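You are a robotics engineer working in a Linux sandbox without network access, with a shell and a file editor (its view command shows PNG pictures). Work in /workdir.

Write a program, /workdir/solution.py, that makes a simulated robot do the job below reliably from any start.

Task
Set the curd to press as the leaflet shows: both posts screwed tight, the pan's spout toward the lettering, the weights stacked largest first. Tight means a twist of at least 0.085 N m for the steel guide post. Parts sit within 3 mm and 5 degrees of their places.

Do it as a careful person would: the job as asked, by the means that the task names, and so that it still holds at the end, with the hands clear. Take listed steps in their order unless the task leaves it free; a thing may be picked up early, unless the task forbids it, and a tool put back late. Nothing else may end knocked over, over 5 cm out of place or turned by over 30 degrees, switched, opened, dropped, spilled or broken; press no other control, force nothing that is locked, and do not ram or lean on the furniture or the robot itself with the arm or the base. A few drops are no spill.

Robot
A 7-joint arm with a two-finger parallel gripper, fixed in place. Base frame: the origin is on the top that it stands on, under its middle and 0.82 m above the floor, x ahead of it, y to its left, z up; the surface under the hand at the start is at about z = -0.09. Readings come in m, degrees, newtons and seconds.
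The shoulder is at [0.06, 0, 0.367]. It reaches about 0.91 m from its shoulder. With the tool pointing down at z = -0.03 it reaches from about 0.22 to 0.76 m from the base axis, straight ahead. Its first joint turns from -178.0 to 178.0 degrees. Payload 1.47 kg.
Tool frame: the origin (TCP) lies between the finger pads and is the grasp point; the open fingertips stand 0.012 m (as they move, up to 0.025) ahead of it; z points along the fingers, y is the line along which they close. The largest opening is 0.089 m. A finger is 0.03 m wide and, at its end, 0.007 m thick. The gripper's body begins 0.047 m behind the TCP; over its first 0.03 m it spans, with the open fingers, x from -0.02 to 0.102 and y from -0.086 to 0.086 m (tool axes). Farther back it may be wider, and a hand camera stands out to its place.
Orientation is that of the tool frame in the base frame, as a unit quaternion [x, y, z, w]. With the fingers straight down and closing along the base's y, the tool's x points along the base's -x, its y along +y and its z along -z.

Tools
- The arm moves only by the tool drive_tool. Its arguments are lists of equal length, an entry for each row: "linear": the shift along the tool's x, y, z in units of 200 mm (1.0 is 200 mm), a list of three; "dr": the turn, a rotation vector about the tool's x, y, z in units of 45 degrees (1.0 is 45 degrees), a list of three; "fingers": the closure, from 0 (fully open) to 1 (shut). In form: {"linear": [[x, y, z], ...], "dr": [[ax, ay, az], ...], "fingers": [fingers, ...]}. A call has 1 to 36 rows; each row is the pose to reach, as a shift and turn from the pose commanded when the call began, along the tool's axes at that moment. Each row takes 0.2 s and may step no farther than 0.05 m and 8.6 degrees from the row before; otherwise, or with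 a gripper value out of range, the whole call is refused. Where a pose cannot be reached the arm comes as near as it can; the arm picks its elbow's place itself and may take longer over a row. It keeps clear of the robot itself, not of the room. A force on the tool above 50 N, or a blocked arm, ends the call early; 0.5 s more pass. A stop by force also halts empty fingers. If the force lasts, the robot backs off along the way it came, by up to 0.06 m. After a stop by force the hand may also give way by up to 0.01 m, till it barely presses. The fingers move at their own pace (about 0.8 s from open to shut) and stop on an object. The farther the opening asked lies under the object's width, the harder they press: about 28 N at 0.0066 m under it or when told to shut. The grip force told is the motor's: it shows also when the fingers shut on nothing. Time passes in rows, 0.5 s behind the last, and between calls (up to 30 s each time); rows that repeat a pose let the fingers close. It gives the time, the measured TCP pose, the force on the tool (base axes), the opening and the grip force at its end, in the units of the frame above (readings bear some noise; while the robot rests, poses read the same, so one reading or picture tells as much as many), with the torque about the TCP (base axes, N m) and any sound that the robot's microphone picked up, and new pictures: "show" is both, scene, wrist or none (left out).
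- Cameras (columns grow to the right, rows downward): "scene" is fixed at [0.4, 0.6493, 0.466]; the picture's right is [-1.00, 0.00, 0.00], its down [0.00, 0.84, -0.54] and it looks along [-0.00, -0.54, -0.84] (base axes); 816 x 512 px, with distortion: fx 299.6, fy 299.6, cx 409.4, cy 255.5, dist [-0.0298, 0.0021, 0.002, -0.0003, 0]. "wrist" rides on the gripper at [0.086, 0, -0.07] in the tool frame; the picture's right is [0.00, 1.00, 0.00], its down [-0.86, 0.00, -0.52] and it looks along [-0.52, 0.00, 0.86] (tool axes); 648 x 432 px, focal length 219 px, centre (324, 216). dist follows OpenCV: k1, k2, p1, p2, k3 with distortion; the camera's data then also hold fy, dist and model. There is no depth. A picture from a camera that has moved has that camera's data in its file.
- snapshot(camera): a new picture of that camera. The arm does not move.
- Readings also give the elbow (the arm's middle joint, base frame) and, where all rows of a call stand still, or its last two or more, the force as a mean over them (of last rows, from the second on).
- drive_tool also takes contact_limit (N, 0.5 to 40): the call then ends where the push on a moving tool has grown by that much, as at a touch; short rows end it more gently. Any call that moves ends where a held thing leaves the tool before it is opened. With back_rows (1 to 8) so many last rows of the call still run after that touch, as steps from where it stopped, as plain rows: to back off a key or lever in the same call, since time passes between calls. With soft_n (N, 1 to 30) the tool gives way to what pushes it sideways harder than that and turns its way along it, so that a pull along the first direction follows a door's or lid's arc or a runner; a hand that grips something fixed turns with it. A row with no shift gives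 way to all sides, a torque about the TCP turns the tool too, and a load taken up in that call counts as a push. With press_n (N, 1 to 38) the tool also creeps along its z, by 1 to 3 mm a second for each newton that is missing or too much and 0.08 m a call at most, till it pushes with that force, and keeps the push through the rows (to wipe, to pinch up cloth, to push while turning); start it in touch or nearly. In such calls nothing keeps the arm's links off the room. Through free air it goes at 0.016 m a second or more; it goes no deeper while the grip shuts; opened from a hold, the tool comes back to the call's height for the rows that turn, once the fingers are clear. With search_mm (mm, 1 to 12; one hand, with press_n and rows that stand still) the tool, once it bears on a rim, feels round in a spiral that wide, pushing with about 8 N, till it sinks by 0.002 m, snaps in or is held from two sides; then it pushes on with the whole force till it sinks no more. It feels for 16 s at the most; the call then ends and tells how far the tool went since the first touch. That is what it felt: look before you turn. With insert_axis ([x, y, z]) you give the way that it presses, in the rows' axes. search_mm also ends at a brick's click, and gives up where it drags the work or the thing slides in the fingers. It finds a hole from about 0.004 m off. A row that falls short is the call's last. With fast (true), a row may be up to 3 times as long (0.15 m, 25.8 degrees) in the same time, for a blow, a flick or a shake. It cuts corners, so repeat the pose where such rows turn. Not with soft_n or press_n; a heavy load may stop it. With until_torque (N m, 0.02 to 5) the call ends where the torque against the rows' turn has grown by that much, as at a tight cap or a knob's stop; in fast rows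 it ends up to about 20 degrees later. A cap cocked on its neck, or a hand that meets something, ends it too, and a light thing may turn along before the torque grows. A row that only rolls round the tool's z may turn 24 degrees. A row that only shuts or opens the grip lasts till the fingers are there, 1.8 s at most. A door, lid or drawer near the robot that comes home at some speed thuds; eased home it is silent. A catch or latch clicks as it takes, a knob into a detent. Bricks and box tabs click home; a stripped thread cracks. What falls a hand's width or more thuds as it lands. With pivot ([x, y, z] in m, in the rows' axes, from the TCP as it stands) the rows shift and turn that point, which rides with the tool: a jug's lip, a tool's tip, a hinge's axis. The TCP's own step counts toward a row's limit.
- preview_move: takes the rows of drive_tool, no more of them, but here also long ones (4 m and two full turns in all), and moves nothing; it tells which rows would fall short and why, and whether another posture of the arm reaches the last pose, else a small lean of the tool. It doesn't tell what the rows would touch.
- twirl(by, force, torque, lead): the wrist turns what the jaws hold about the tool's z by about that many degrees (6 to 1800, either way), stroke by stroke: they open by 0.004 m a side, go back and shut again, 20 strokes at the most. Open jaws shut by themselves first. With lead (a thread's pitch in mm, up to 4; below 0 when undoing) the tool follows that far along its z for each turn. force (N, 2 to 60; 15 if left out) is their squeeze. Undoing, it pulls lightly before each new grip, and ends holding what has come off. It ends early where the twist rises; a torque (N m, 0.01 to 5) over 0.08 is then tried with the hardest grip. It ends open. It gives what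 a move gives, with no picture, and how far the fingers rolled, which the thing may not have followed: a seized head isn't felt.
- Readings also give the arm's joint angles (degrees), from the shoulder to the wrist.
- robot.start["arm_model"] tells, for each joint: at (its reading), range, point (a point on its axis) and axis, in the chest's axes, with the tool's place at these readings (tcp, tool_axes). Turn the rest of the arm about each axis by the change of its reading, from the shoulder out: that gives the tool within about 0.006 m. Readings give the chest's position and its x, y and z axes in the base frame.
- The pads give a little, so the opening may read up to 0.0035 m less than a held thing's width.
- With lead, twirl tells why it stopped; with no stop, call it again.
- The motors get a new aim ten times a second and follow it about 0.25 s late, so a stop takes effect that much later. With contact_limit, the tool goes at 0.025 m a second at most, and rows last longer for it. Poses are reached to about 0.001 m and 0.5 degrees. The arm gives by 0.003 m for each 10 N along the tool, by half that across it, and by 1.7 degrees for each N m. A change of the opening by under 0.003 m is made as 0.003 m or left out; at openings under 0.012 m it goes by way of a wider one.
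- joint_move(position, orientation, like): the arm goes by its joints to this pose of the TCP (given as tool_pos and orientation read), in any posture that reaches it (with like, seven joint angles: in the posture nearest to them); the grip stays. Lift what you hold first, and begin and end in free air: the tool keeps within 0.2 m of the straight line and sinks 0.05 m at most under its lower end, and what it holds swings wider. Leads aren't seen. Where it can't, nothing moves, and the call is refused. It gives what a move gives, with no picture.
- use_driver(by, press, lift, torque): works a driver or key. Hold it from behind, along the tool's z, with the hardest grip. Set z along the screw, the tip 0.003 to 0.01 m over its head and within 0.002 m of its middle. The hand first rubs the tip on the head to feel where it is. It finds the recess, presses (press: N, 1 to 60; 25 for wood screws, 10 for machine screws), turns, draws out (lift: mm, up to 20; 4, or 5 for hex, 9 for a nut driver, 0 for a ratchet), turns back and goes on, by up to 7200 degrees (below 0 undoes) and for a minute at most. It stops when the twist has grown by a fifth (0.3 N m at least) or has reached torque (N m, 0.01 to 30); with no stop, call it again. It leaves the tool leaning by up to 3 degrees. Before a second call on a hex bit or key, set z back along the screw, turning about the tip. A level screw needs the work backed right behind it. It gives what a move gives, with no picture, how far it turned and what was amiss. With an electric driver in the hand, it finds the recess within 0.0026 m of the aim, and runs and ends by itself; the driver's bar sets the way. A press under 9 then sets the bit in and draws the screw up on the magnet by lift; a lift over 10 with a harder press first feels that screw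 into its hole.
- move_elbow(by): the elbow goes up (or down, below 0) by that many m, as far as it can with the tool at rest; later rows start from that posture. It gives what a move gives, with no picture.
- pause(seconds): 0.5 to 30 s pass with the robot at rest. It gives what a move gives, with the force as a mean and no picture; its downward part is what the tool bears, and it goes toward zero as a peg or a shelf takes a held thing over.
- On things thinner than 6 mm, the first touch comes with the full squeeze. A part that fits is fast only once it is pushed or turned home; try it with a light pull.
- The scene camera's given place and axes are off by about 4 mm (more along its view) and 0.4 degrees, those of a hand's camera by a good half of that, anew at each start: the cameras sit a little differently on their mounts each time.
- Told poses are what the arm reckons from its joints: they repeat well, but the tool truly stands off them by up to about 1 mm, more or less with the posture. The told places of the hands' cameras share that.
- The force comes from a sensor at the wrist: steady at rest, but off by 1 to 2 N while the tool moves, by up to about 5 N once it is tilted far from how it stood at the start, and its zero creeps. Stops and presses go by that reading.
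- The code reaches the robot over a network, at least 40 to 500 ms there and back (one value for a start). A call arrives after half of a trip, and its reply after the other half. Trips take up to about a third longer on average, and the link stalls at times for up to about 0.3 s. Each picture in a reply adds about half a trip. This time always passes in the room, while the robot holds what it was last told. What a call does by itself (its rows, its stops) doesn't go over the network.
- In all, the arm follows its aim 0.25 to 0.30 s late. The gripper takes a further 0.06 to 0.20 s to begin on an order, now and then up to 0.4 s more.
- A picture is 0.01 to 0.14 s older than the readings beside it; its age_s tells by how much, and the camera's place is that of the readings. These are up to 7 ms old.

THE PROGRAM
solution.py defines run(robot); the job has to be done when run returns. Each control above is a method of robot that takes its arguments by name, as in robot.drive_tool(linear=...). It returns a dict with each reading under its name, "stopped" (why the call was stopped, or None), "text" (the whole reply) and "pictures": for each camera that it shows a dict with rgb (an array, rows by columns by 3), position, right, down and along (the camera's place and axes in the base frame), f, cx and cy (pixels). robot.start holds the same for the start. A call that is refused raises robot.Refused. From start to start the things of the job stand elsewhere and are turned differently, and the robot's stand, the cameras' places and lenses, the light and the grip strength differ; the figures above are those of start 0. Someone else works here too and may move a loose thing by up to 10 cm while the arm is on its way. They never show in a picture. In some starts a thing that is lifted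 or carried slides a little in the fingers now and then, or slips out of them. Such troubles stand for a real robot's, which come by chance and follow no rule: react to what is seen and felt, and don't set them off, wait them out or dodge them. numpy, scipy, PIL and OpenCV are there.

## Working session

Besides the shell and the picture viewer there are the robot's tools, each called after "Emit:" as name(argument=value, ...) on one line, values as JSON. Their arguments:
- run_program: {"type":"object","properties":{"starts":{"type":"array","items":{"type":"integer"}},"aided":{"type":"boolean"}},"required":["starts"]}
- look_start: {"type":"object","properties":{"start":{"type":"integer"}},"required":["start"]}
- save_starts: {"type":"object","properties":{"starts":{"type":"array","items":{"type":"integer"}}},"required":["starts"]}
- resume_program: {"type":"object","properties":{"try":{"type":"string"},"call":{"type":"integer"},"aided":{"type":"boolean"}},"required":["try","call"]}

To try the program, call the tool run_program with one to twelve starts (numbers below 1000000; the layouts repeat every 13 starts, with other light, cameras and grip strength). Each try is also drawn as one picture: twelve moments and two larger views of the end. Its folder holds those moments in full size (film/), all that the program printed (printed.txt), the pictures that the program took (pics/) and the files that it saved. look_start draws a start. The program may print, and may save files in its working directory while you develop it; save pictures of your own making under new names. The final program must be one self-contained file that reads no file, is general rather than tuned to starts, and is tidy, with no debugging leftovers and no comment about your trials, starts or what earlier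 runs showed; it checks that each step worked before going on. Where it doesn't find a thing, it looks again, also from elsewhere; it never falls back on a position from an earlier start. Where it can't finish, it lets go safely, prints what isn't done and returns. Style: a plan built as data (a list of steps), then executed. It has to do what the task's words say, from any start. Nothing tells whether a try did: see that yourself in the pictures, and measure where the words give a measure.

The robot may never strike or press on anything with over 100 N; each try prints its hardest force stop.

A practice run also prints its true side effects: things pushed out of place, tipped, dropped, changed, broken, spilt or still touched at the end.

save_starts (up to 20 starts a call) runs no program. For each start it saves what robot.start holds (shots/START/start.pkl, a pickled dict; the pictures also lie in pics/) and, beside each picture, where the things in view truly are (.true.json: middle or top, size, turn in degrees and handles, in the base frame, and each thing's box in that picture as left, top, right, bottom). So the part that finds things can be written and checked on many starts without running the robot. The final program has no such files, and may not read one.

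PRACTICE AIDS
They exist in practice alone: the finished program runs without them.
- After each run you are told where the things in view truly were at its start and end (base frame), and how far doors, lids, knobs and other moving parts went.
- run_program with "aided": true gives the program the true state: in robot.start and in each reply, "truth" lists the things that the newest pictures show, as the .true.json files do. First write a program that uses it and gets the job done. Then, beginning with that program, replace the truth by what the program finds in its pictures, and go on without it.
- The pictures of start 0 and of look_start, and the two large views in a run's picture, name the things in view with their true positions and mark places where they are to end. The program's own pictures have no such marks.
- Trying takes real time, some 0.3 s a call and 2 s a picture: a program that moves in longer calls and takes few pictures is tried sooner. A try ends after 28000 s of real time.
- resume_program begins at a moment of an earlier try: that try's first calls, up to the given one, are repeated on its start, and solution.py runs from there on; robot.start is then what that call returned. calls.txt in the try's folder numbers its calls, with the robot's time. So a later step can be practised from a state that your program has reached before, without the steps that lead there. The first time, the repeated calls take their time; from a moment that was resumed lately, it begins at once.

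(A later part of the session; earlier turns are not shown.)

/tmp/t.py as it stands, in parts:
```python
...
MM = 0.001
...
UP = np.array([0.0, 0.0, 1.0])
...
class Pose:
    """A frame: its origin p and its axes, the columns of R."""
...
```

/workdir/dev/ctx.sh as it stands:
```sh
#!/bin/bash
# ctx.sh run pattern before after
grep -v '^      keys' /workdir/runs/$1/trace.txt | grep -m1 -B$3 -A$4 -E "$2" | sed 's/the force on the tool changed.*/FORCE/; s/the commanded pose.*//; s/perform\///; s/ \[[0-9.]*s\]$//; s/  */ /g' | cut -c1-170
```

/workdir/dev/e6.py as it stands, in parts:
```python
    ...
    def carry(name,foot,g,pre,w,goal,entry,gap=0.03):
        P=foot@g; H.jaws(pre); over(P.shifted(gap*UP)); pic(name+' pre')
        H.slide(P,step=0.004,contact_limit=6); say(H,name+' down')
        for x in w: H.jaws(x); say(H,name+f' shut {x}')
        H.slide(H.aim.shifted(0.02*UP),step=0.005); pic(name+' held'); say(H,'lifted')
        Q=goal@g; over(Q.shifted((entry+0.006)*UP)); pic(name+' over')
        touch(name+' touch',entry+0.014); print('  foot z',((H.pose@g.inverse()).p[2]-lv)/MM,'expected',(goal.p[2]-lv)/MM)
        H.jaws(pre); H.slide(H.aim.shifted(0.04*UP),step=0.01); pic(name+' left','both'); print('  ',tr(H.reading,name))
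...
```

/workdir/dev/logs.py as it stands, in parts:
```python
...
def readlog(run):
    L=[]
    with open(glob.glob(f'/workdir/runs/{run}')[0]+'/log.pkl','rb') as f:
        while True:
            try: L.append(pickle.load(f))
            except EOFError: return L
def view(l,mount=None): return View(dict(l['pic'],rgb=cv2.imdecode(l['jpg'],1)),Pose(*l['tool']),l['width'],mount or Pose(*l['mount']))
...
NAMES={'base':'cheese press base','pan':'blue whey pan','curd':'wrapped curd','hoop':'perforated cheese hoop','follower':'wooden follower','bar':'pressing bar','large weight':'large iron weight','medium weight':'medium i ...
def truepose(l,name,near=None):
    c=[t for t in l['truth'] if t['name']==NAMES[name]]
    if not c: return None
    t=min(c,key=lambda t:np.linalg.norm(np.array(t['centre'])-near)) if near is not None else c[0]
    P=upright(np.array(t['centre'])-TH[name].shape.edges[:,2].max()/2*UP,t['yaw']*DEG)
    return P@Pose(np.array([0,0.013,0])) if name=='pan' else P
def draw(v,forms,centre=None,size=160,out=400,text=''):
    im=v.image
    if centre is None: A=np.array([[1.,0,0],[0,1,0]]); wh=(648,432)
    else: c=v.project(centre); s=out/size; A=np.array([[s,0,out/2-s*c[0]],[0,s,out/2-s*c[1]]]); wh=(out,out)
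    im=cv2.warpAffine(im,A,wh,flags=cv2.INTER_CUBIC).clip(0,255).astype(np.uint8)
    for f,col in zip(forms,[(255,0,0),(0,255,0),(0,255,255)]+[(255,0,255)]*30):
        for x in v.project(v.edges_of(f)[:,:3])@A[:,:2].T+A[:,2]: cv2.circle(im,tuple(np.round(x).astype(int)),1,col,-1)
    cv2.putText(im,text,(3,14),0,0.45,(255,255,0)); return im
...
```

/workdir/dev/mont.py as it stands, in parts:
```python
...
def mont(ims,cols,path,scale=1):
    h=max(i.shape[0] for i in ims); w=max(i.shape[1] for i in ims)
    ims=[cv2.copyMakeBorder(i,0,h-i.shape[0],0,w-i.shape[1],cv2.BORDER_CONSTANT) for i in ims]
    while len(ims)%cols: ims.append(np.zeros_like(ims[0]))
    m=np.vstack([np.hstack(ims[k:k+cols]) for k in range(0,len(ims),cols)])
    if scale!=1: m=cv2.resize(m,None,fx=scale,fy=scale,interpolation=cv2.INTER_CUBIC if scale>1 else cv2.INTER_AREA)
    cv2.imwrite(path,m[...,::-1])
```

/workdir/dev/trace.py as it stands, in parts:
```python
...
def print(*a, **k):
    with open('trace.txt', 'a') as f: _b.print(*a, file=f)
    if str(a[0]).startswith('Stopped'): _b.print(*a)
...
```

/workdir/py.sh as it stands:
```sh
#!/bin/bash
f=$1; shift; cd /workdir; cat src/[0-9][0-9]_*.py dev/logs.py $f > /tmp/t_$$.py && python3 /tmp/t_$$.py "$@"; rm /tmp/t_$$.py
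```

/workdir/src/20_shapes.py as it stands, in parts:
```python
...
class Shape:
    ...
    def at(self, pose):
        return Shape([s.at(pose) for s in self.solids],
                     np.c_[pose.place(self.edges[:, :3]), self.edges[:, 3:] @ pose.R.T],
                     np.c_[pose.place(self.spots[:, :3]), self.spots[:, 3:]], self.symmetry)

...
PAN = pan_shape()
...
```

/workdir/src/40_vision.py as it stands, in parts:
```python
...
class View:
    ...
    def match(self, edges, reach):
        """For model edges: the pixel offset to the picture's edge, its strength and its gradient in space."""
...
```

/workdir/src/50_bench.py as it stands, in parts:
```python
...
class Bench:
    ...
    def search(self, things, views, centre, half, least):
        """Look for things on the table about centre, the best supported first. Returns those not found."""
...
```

View /workdir/pics/a.png

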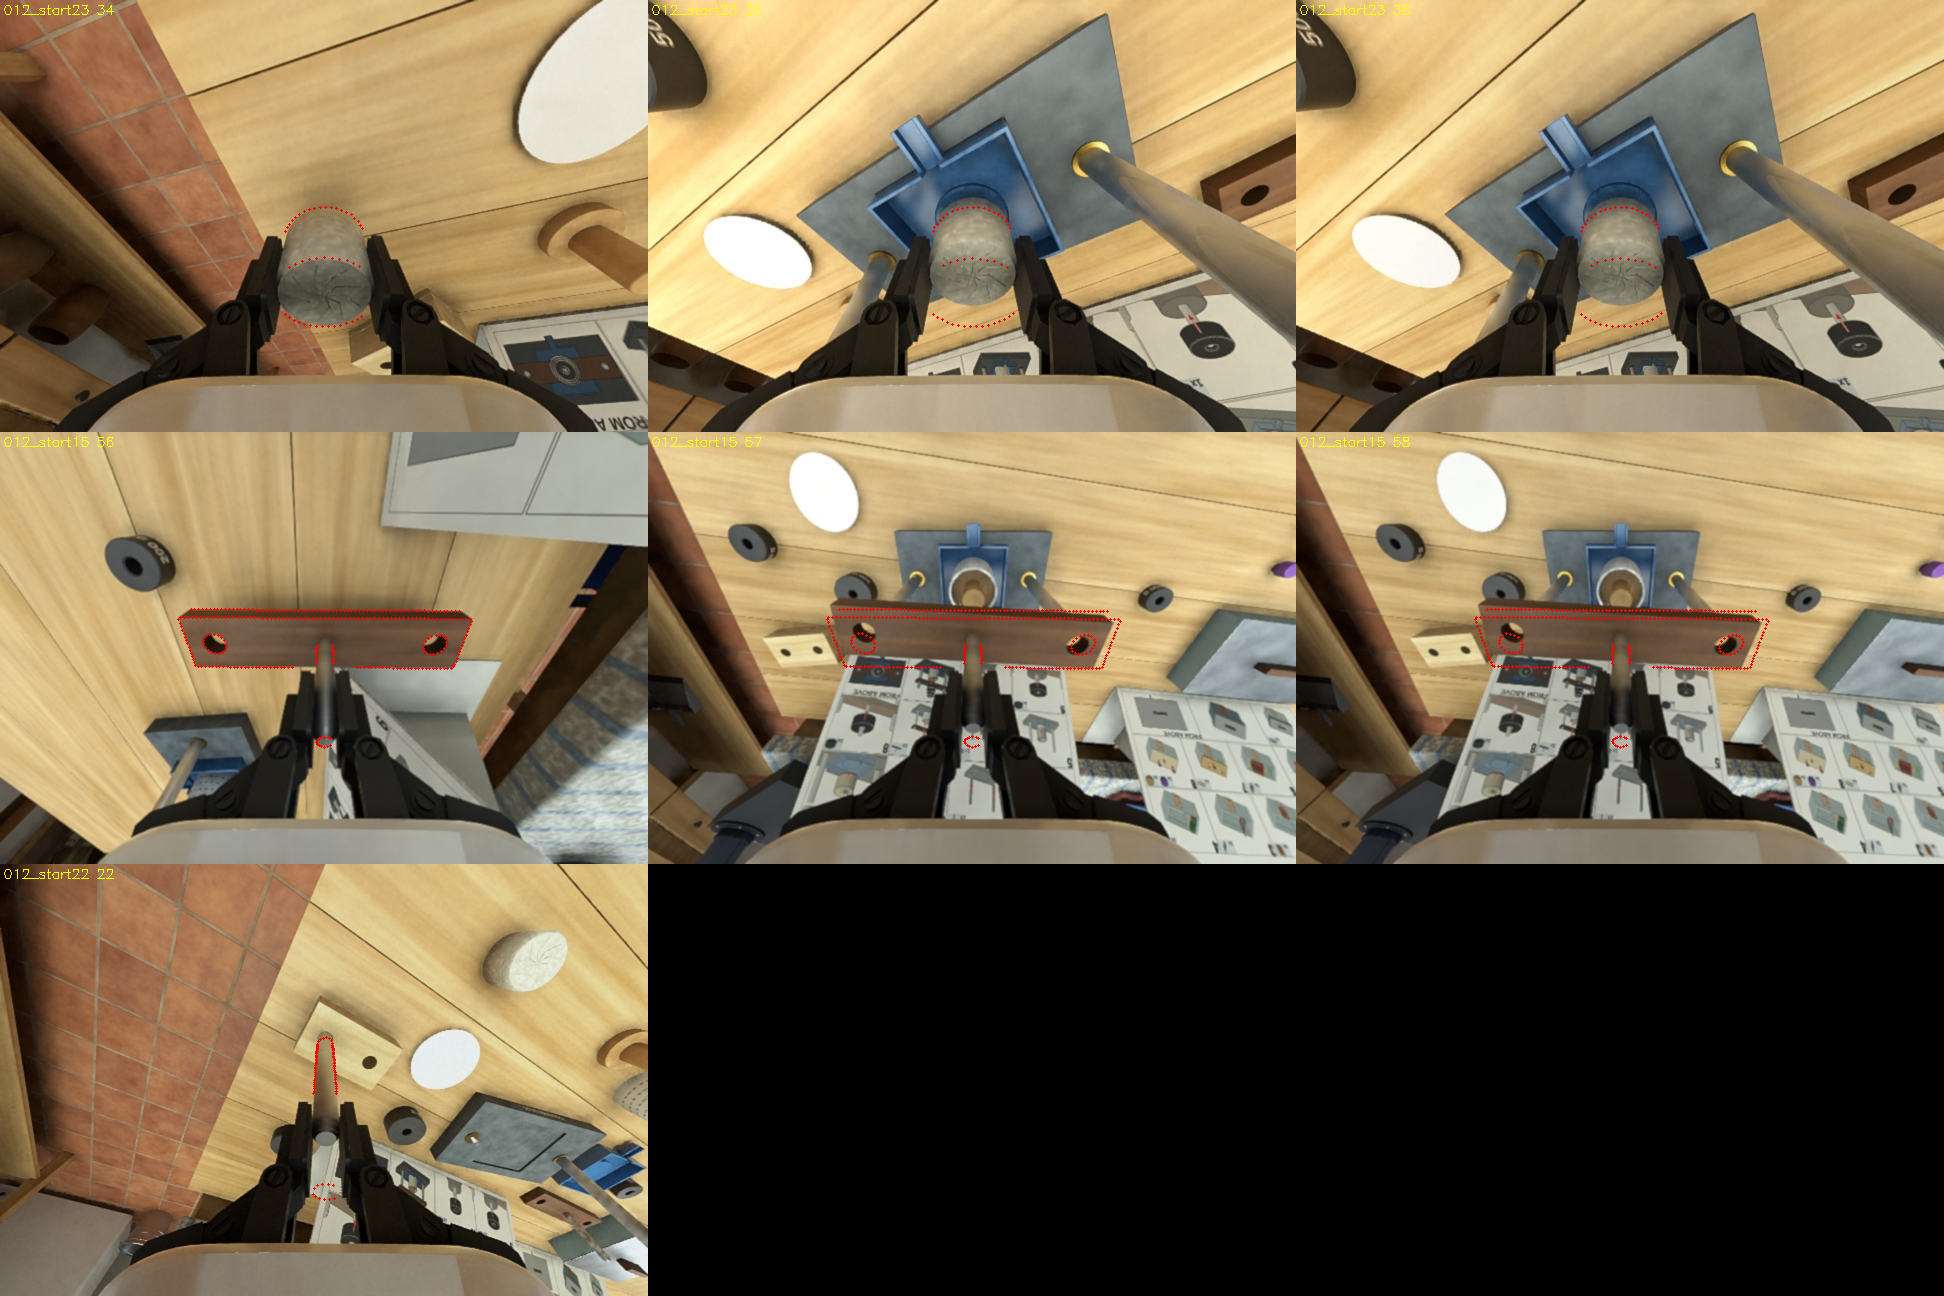

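```bash
cd /workdir
dev/ctx.sh 012_start25 '^pan: ' 30 0 | head -21; python3 - <<'EOF'
import re,glob
for k in range(14,26):
    L=open(f'/workdir/runs/012_start{k}/trace.txt').read().split('\n')
    g=[re.match(r'  best_grasp: (.*) r ([\d.]+) (.*) \[',l) for l in L]; g=[(m[1],m[2],m[3].split(' at')[0]) for m in g if m]
    names=[x[0] for x in g]
    print(k,[' '.join(x) for x in g if names.count(x[0])>1])
    bad=[l[:60]+l[l.find('err'):l.find('err')+22] for l in L if ('regard' in l or 'search' in l or 'follow' in l) and 'err [' in l and max(abs(float(x)) for x in re.search(r'err \[(.*?)\]',l)[1].split())>2.0]
    print('    ',len(bad),[b.split('hold')[0].strip()+b[b.rfind('err'):] for b in bad[:4]])
EOF
```

```text
 regard: pan 0.62 hold [13.1 47. 48.6] [20.3 0.2] err [-0. 2.4 -0.7] lean 1.7/13 yaw 0.6
 follow_press: 0.82 err [ 0.3 0.8 -0.7] lean 0.0/0 yaw -0.4
 397.8 drive insert p [532.1 -28.8 73. ] miss [0.4 0.2 3.8] F [0.6, -0.7, -0.3] w 2.9 g 25.2 NOT OK stopped in row 2: FORCE
 view 31
 regard: pan 0.64 hold [13.2 46.8 48.6] [20.3 0.2] err [ 0.5 1.6 -0.9] lean 0.7/12 yaw 0.4
 follow_press: 0.86 err [ 0.6 0.2 -0.7] lean 0.0/0 yaw -0.4
 399.7 drive insert p [531.5 -27.8 72.7] miss [-0.6 1.4 3.6] F [0.1, -0.6, -0.2] w 2.9 g 25.8 NOT OK stopped in row 1: FORCE
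 401.1 drive insert/lower p [531.9 -28.3 72.9] miss [ 0.4 -0.5 7.7] F [0.2, -0.3, 0.1] w 2.9 g 25.2 NOT OK stopped in row 2: FORCE
 lower: False above 11.4
 402.1 drive insert p [531.9 -28.3 72.9] miss [ 0. 0. -0.2] F [0.7, -0.3, 0.0] w 2.9 g 25.2 
 view 32
 regard: pan 0.64 hold [13.1 46.7 48.7] [20.5 0.3] err [ 0.4 2.1 -1. ] lean 0.6/11 yaw 0.1
 follow_press: 0.84 err [ 0.2 0.6 -0.5] lean 0.0/0 yaw -0.4
 403.9 drive insert p [531.5 -28.5 72.6] miss [-0.1 0.1 3.3] F [-0.3, -0.3, 0.2] w 2.9 g 25.3 NOT OK stopped in row 1: FORCE
 view 33
 regard: pan 0.65 hold [13.2 46.6 48.8] [20.6 0.4] err [ 0.9 1.3 -0.3] lean 0.8/11 yaw 0.4
 follow_press: 0.85 err [ 0.3 0.4 -0.7] lean 0.0/0 yaw -0.3
 406.0 drive insert p [532.5 -28.4 71.8] miss [ 0.7 -0. 2.8] F [-0.7, -0.8, 1.4] w 2.9 g 25.1 NOT OK stopped in row 1: FORCE
 view 34
 regard: pan 0.66 hold [13.2 46.6 48.8] [20.9 0.5] err [ 0.7 1.3 -0.6] lean 0.4/10 yaw -0.1
 follow_press: 0.86 err [ 0.3 0.5 -0.5] lean 0.0/0 yaw -0.4
14 []
     0 []
15 ['pan 0.780 NONE', 'pan 0.780 tilt 22', 'pan 0.701 tilt 0']
     0 []
16 ['medium weight 0.756 tilt 16', 'medium weight 0.732 tilt 10']
     1 ['search: curd 0.77 err [1.1 0.7 2.1] lean 0.4/0 [0.1s]err [1.1 0.7 2.1] leanerr [1.1 0.7 2.1] lean']
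17 []
     0 []
18 []
     0 []
19 ['curd 0.658 tilt 0', 'curd 0.438 tilt 0', 'curd 0.658 tilt 0']
     0 []
20 ['medium weight 0.625 tilt 0', 'medium weight 0.625 tilt 0', 'medium weight 0.625 tilt 0']
     1 ['regard: bar 0.65err [-0.4 -0.3  3.4] l']
21 ['bar 0.497 tilt 0', 'bar 0.497 tilt 0', 'bar 0.498 tilt 0', 'small weight 0.787 tilt 28', 'small weight 0.508 tilt 0', 'small weight 0.795 tilt 36']
     1 ['regard: small weight 0.87err [0.4 0.3 2.1] lean']
22 []
     1 ['regard: second post 0.50err [-0.1  0.7 29.7] l']
23 []
     0 []
24 ['pan 0.780 NONE', 'pan 0.780 tilt 28', 'pan 0.701 tilt 0']
     1 ['regard: large weight 0.74err [-1.  -0.3 -2.3] l']
25 ['pan 0.143 tilt 16', 'pan 0.418 tilt 0', 'hoop 0.273 tilt 0', 'hoop 0.318 tilt 0']
     4 ['regard: first post 0.76err [-2.3 -0.2 -1.7] l', 'regard: second post 0.77err [-2.5 -0.7 -0.7] l', 'regard: pan 0.62err [-0.   2.4 -0.7] l', 'regard: pan 0.64err [ 0.4  2.1 -1. ] l']
```

```bash
cd /workdir && grep -n 'regard: pan' runs/012_start25/trace.txt | cut -c1-150 | head -4; cat > /tmp/a.py <<'EOF'
ims=[]
L=readlog('012_start25'); idx=[i for i,l in enumerate(L) if l['held']=='pan']
for i in idx[:3]:
    l=L[i]; v=view(l); P=v.tool@Pose(*L[i+1]['hold'])
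    print(i,[ t for t in l['truth'] if t['name']==NAMES['pan']])
    ims.append(draw(v,[PAN.at(P)],P.p+0.01*UP,260,600,text=f'{i}'))
mont(ims,3,'pics/a.png')
EOF
./py.sh /tmp/a.py
```

```text
127:  regard: pan 0.89 hold [21.4 46.9 41.7] [15.8  0.1] err [-0.3  0.5 -0.6] lean 0.1/0 yaw 0.1 [0.0s]
133:  regard: pan 0.59 hold [13.  47.2 48.3] [20.2  0.1] err [-0.4  1.8  0.5] lean 4.3/17 yaw 0.3 [0.3s]
138:  regard: pan 0.62 hold [13.1 47.  48.6] [20.3  0.2] err [-0.   2.4 -0.7] lean 1.7/13 yaw 0.6 [0.0s]
143:  regard: pan 0.64 hold [13.2 46.8 48.6] [20.3  0.2] err [ 0.5  1.6 -0.9] lean 0.7/12 yaw 0.4 [0.0s]
28 [{'name': 'blue whey pan', 'centre': [0.21, 0.028, 0.056], 'size': [0.096, 0.122, 0.022], 'yaw': 144.0, 'tilt': 0, 'foot_top_z': [0.045, 0.067]}]
29 [{'name': 'blue whey pan', 'centre': [0.486, -0.012, 0.049], 'size': [0.096, 0.122, 0.022], 'yaw': 145.0, 'tilt': 17, 'foot_top_z': [0.021, 0.077]}]
30 [{'name': 'blue whey pan', 'centre': [0.485, -0.014, 0.046], 'size': [0.096, 0.122, 0.022], 'yaw': 144.0, 'tilt': 13, 'foot_top_z': [0.022, 0.07]}]
```

View /workdir/pics/a.png

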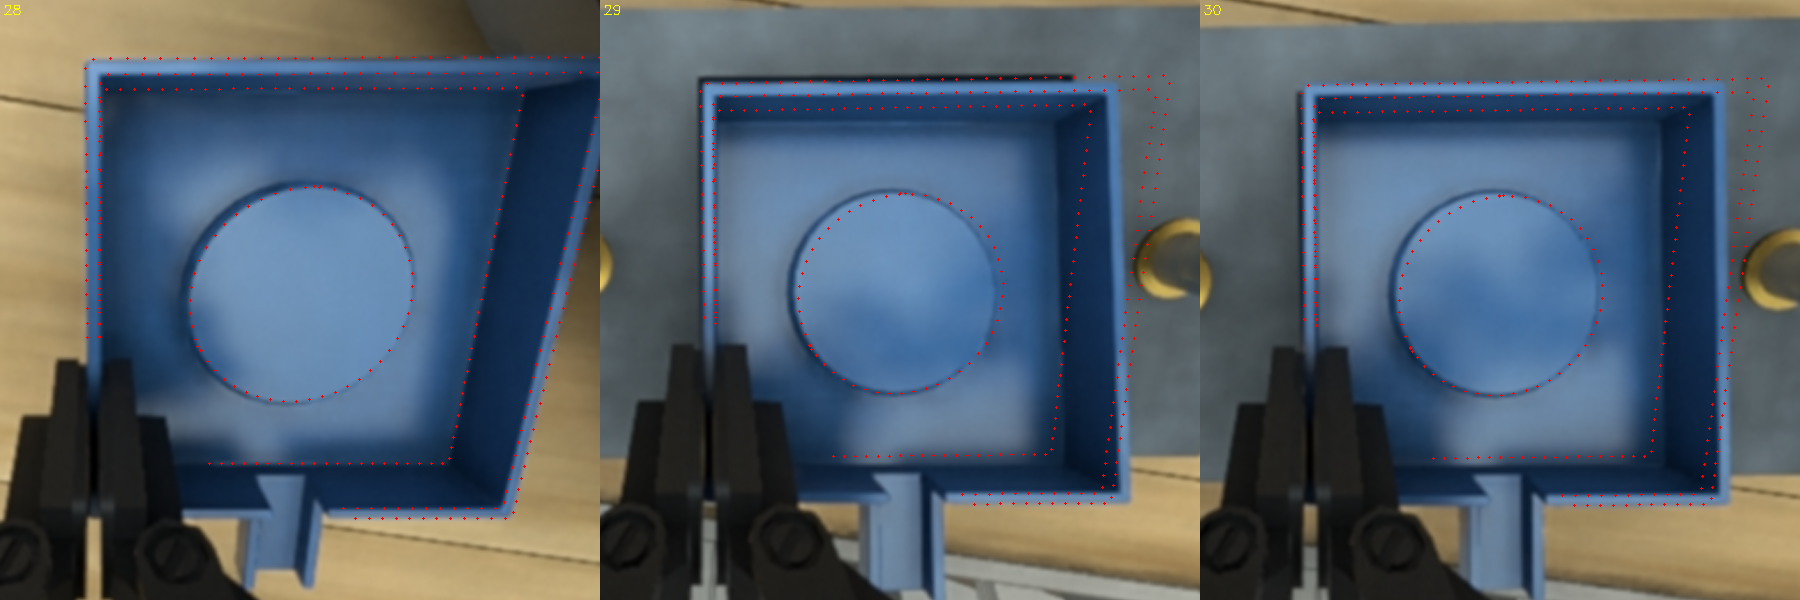

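```bash
cd /workdir
cat > /tmp/a.py <<'EOF'
import re,collections
S=collections.defaultdict(list)
for k in range(14,26):
    L=[l for l in open(f'/workdir/runs/012_start{k}/trace.txt').read().split('\n') if 'keys' not in l]; cur=None
    for i,l in enumerate(L):
        m=re.match(r'  regard: ([a-z ]+) ',l)
        if m: cur=m[1].replace('first ','').replace('second ','')
        m=re.match(r'  lower: (\w+) above (\S+)',l)
        if m: S[cur].append(m[2]+('' if 'NOT OK' in L[i-1] else 'n'))
        m=re.search(r'rolled (\S+)',l)
        if m: S['rolled'].append(m[1][:-2]+('!' if 'NOT OK' in l else ''))
for n in S: print(n,' '.join(S[n]))
for run,name in (('012_start16','medium weight'),('012_start25','hoop')):
    L=readlog(run); last=None
    for i,l in enumerate(L):
        T=truepose(l,name)
        if T is not None:
            if last is not None and np.linalg.norm(T.p-last[1].p)>0.01: print(run,name,'moved between',last[0],L[last[0]]['where'],L[last[0]]['time'],i,l['where'],l['time'],(T.p-last[1].p)/MM, 'tool dist',np.linalg.norm(l['tool'][0]-last[1].p)); break
            last=i,T
EOF
./py.sh /tmp/a.py
```

```text
post -0.7 -0.3 0.0 0.4 0.9 0.9 0.5 0.2 0.0 0.1 0.9 0.6 -0.0 -0.1 0.8 -2.2 -0.0 0.1 0.1 -0.6 -0.9 -1.2 -1.5
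rolled 1100 298! 1100 308! 1090 310! 1100 316! 1090 323! 1100 309! 1100 309! 1100 310! 1100 311! 1100 311! 1090 309! 1050 386! 1090 308! 1090 309! 1090 309! 1100 309! 1090 308! 1090 310! 1090 310! 1090 309! 1100 299! 1100 309! 1060 363!
pan -0.5 -0.4 -0.6 -0.6 -0.6 -0.6 0.3 0.1 -0.8 -0.1 -0.8 -0.7 11.4 -1.3 -0.6
curd -0.7 -0.5 -0.8 -0.8 -0.9 -0.9 -0.6 -0.8 -0.5 -0.6
hoop 0.8 -0.6 0.6 0.3 0.4 0.9 0.2 0.6 0.6 0.9
follower -1.9 -2.0n -1.3 -1.1 -1.1 -1.0 -1.3 -1.8 -0.6 -2.0n
bar -0.2 -0.7 -1.2n -0.3 -0.9 1.3 -0.7 -0.6 -0.6
large weight -0.5 -0.3 -0.2 -0.4 -0.5 -0.6 -0.3 -0.6 -0.4
medium weight -0.9n -0.1 -0.0 -1.6 -1.3n -0.6 -1.0 -1.2 -1.5n
small weight -0.7 -0.3 -0.2 -0.6 -1.0 -1.0 0.2 -1.3n -0.8
012_start16 medium weight moved between 62 perform/take 590.3 63 perform/take 593.6 [-27.  70.   0.] tool dist 0.07013301647583682
012_start25 hoop moved between 48 perform/take 516.1 49 perform/take 520.1 [66.  4.  0.] tool dist 0.1048013835786532
```

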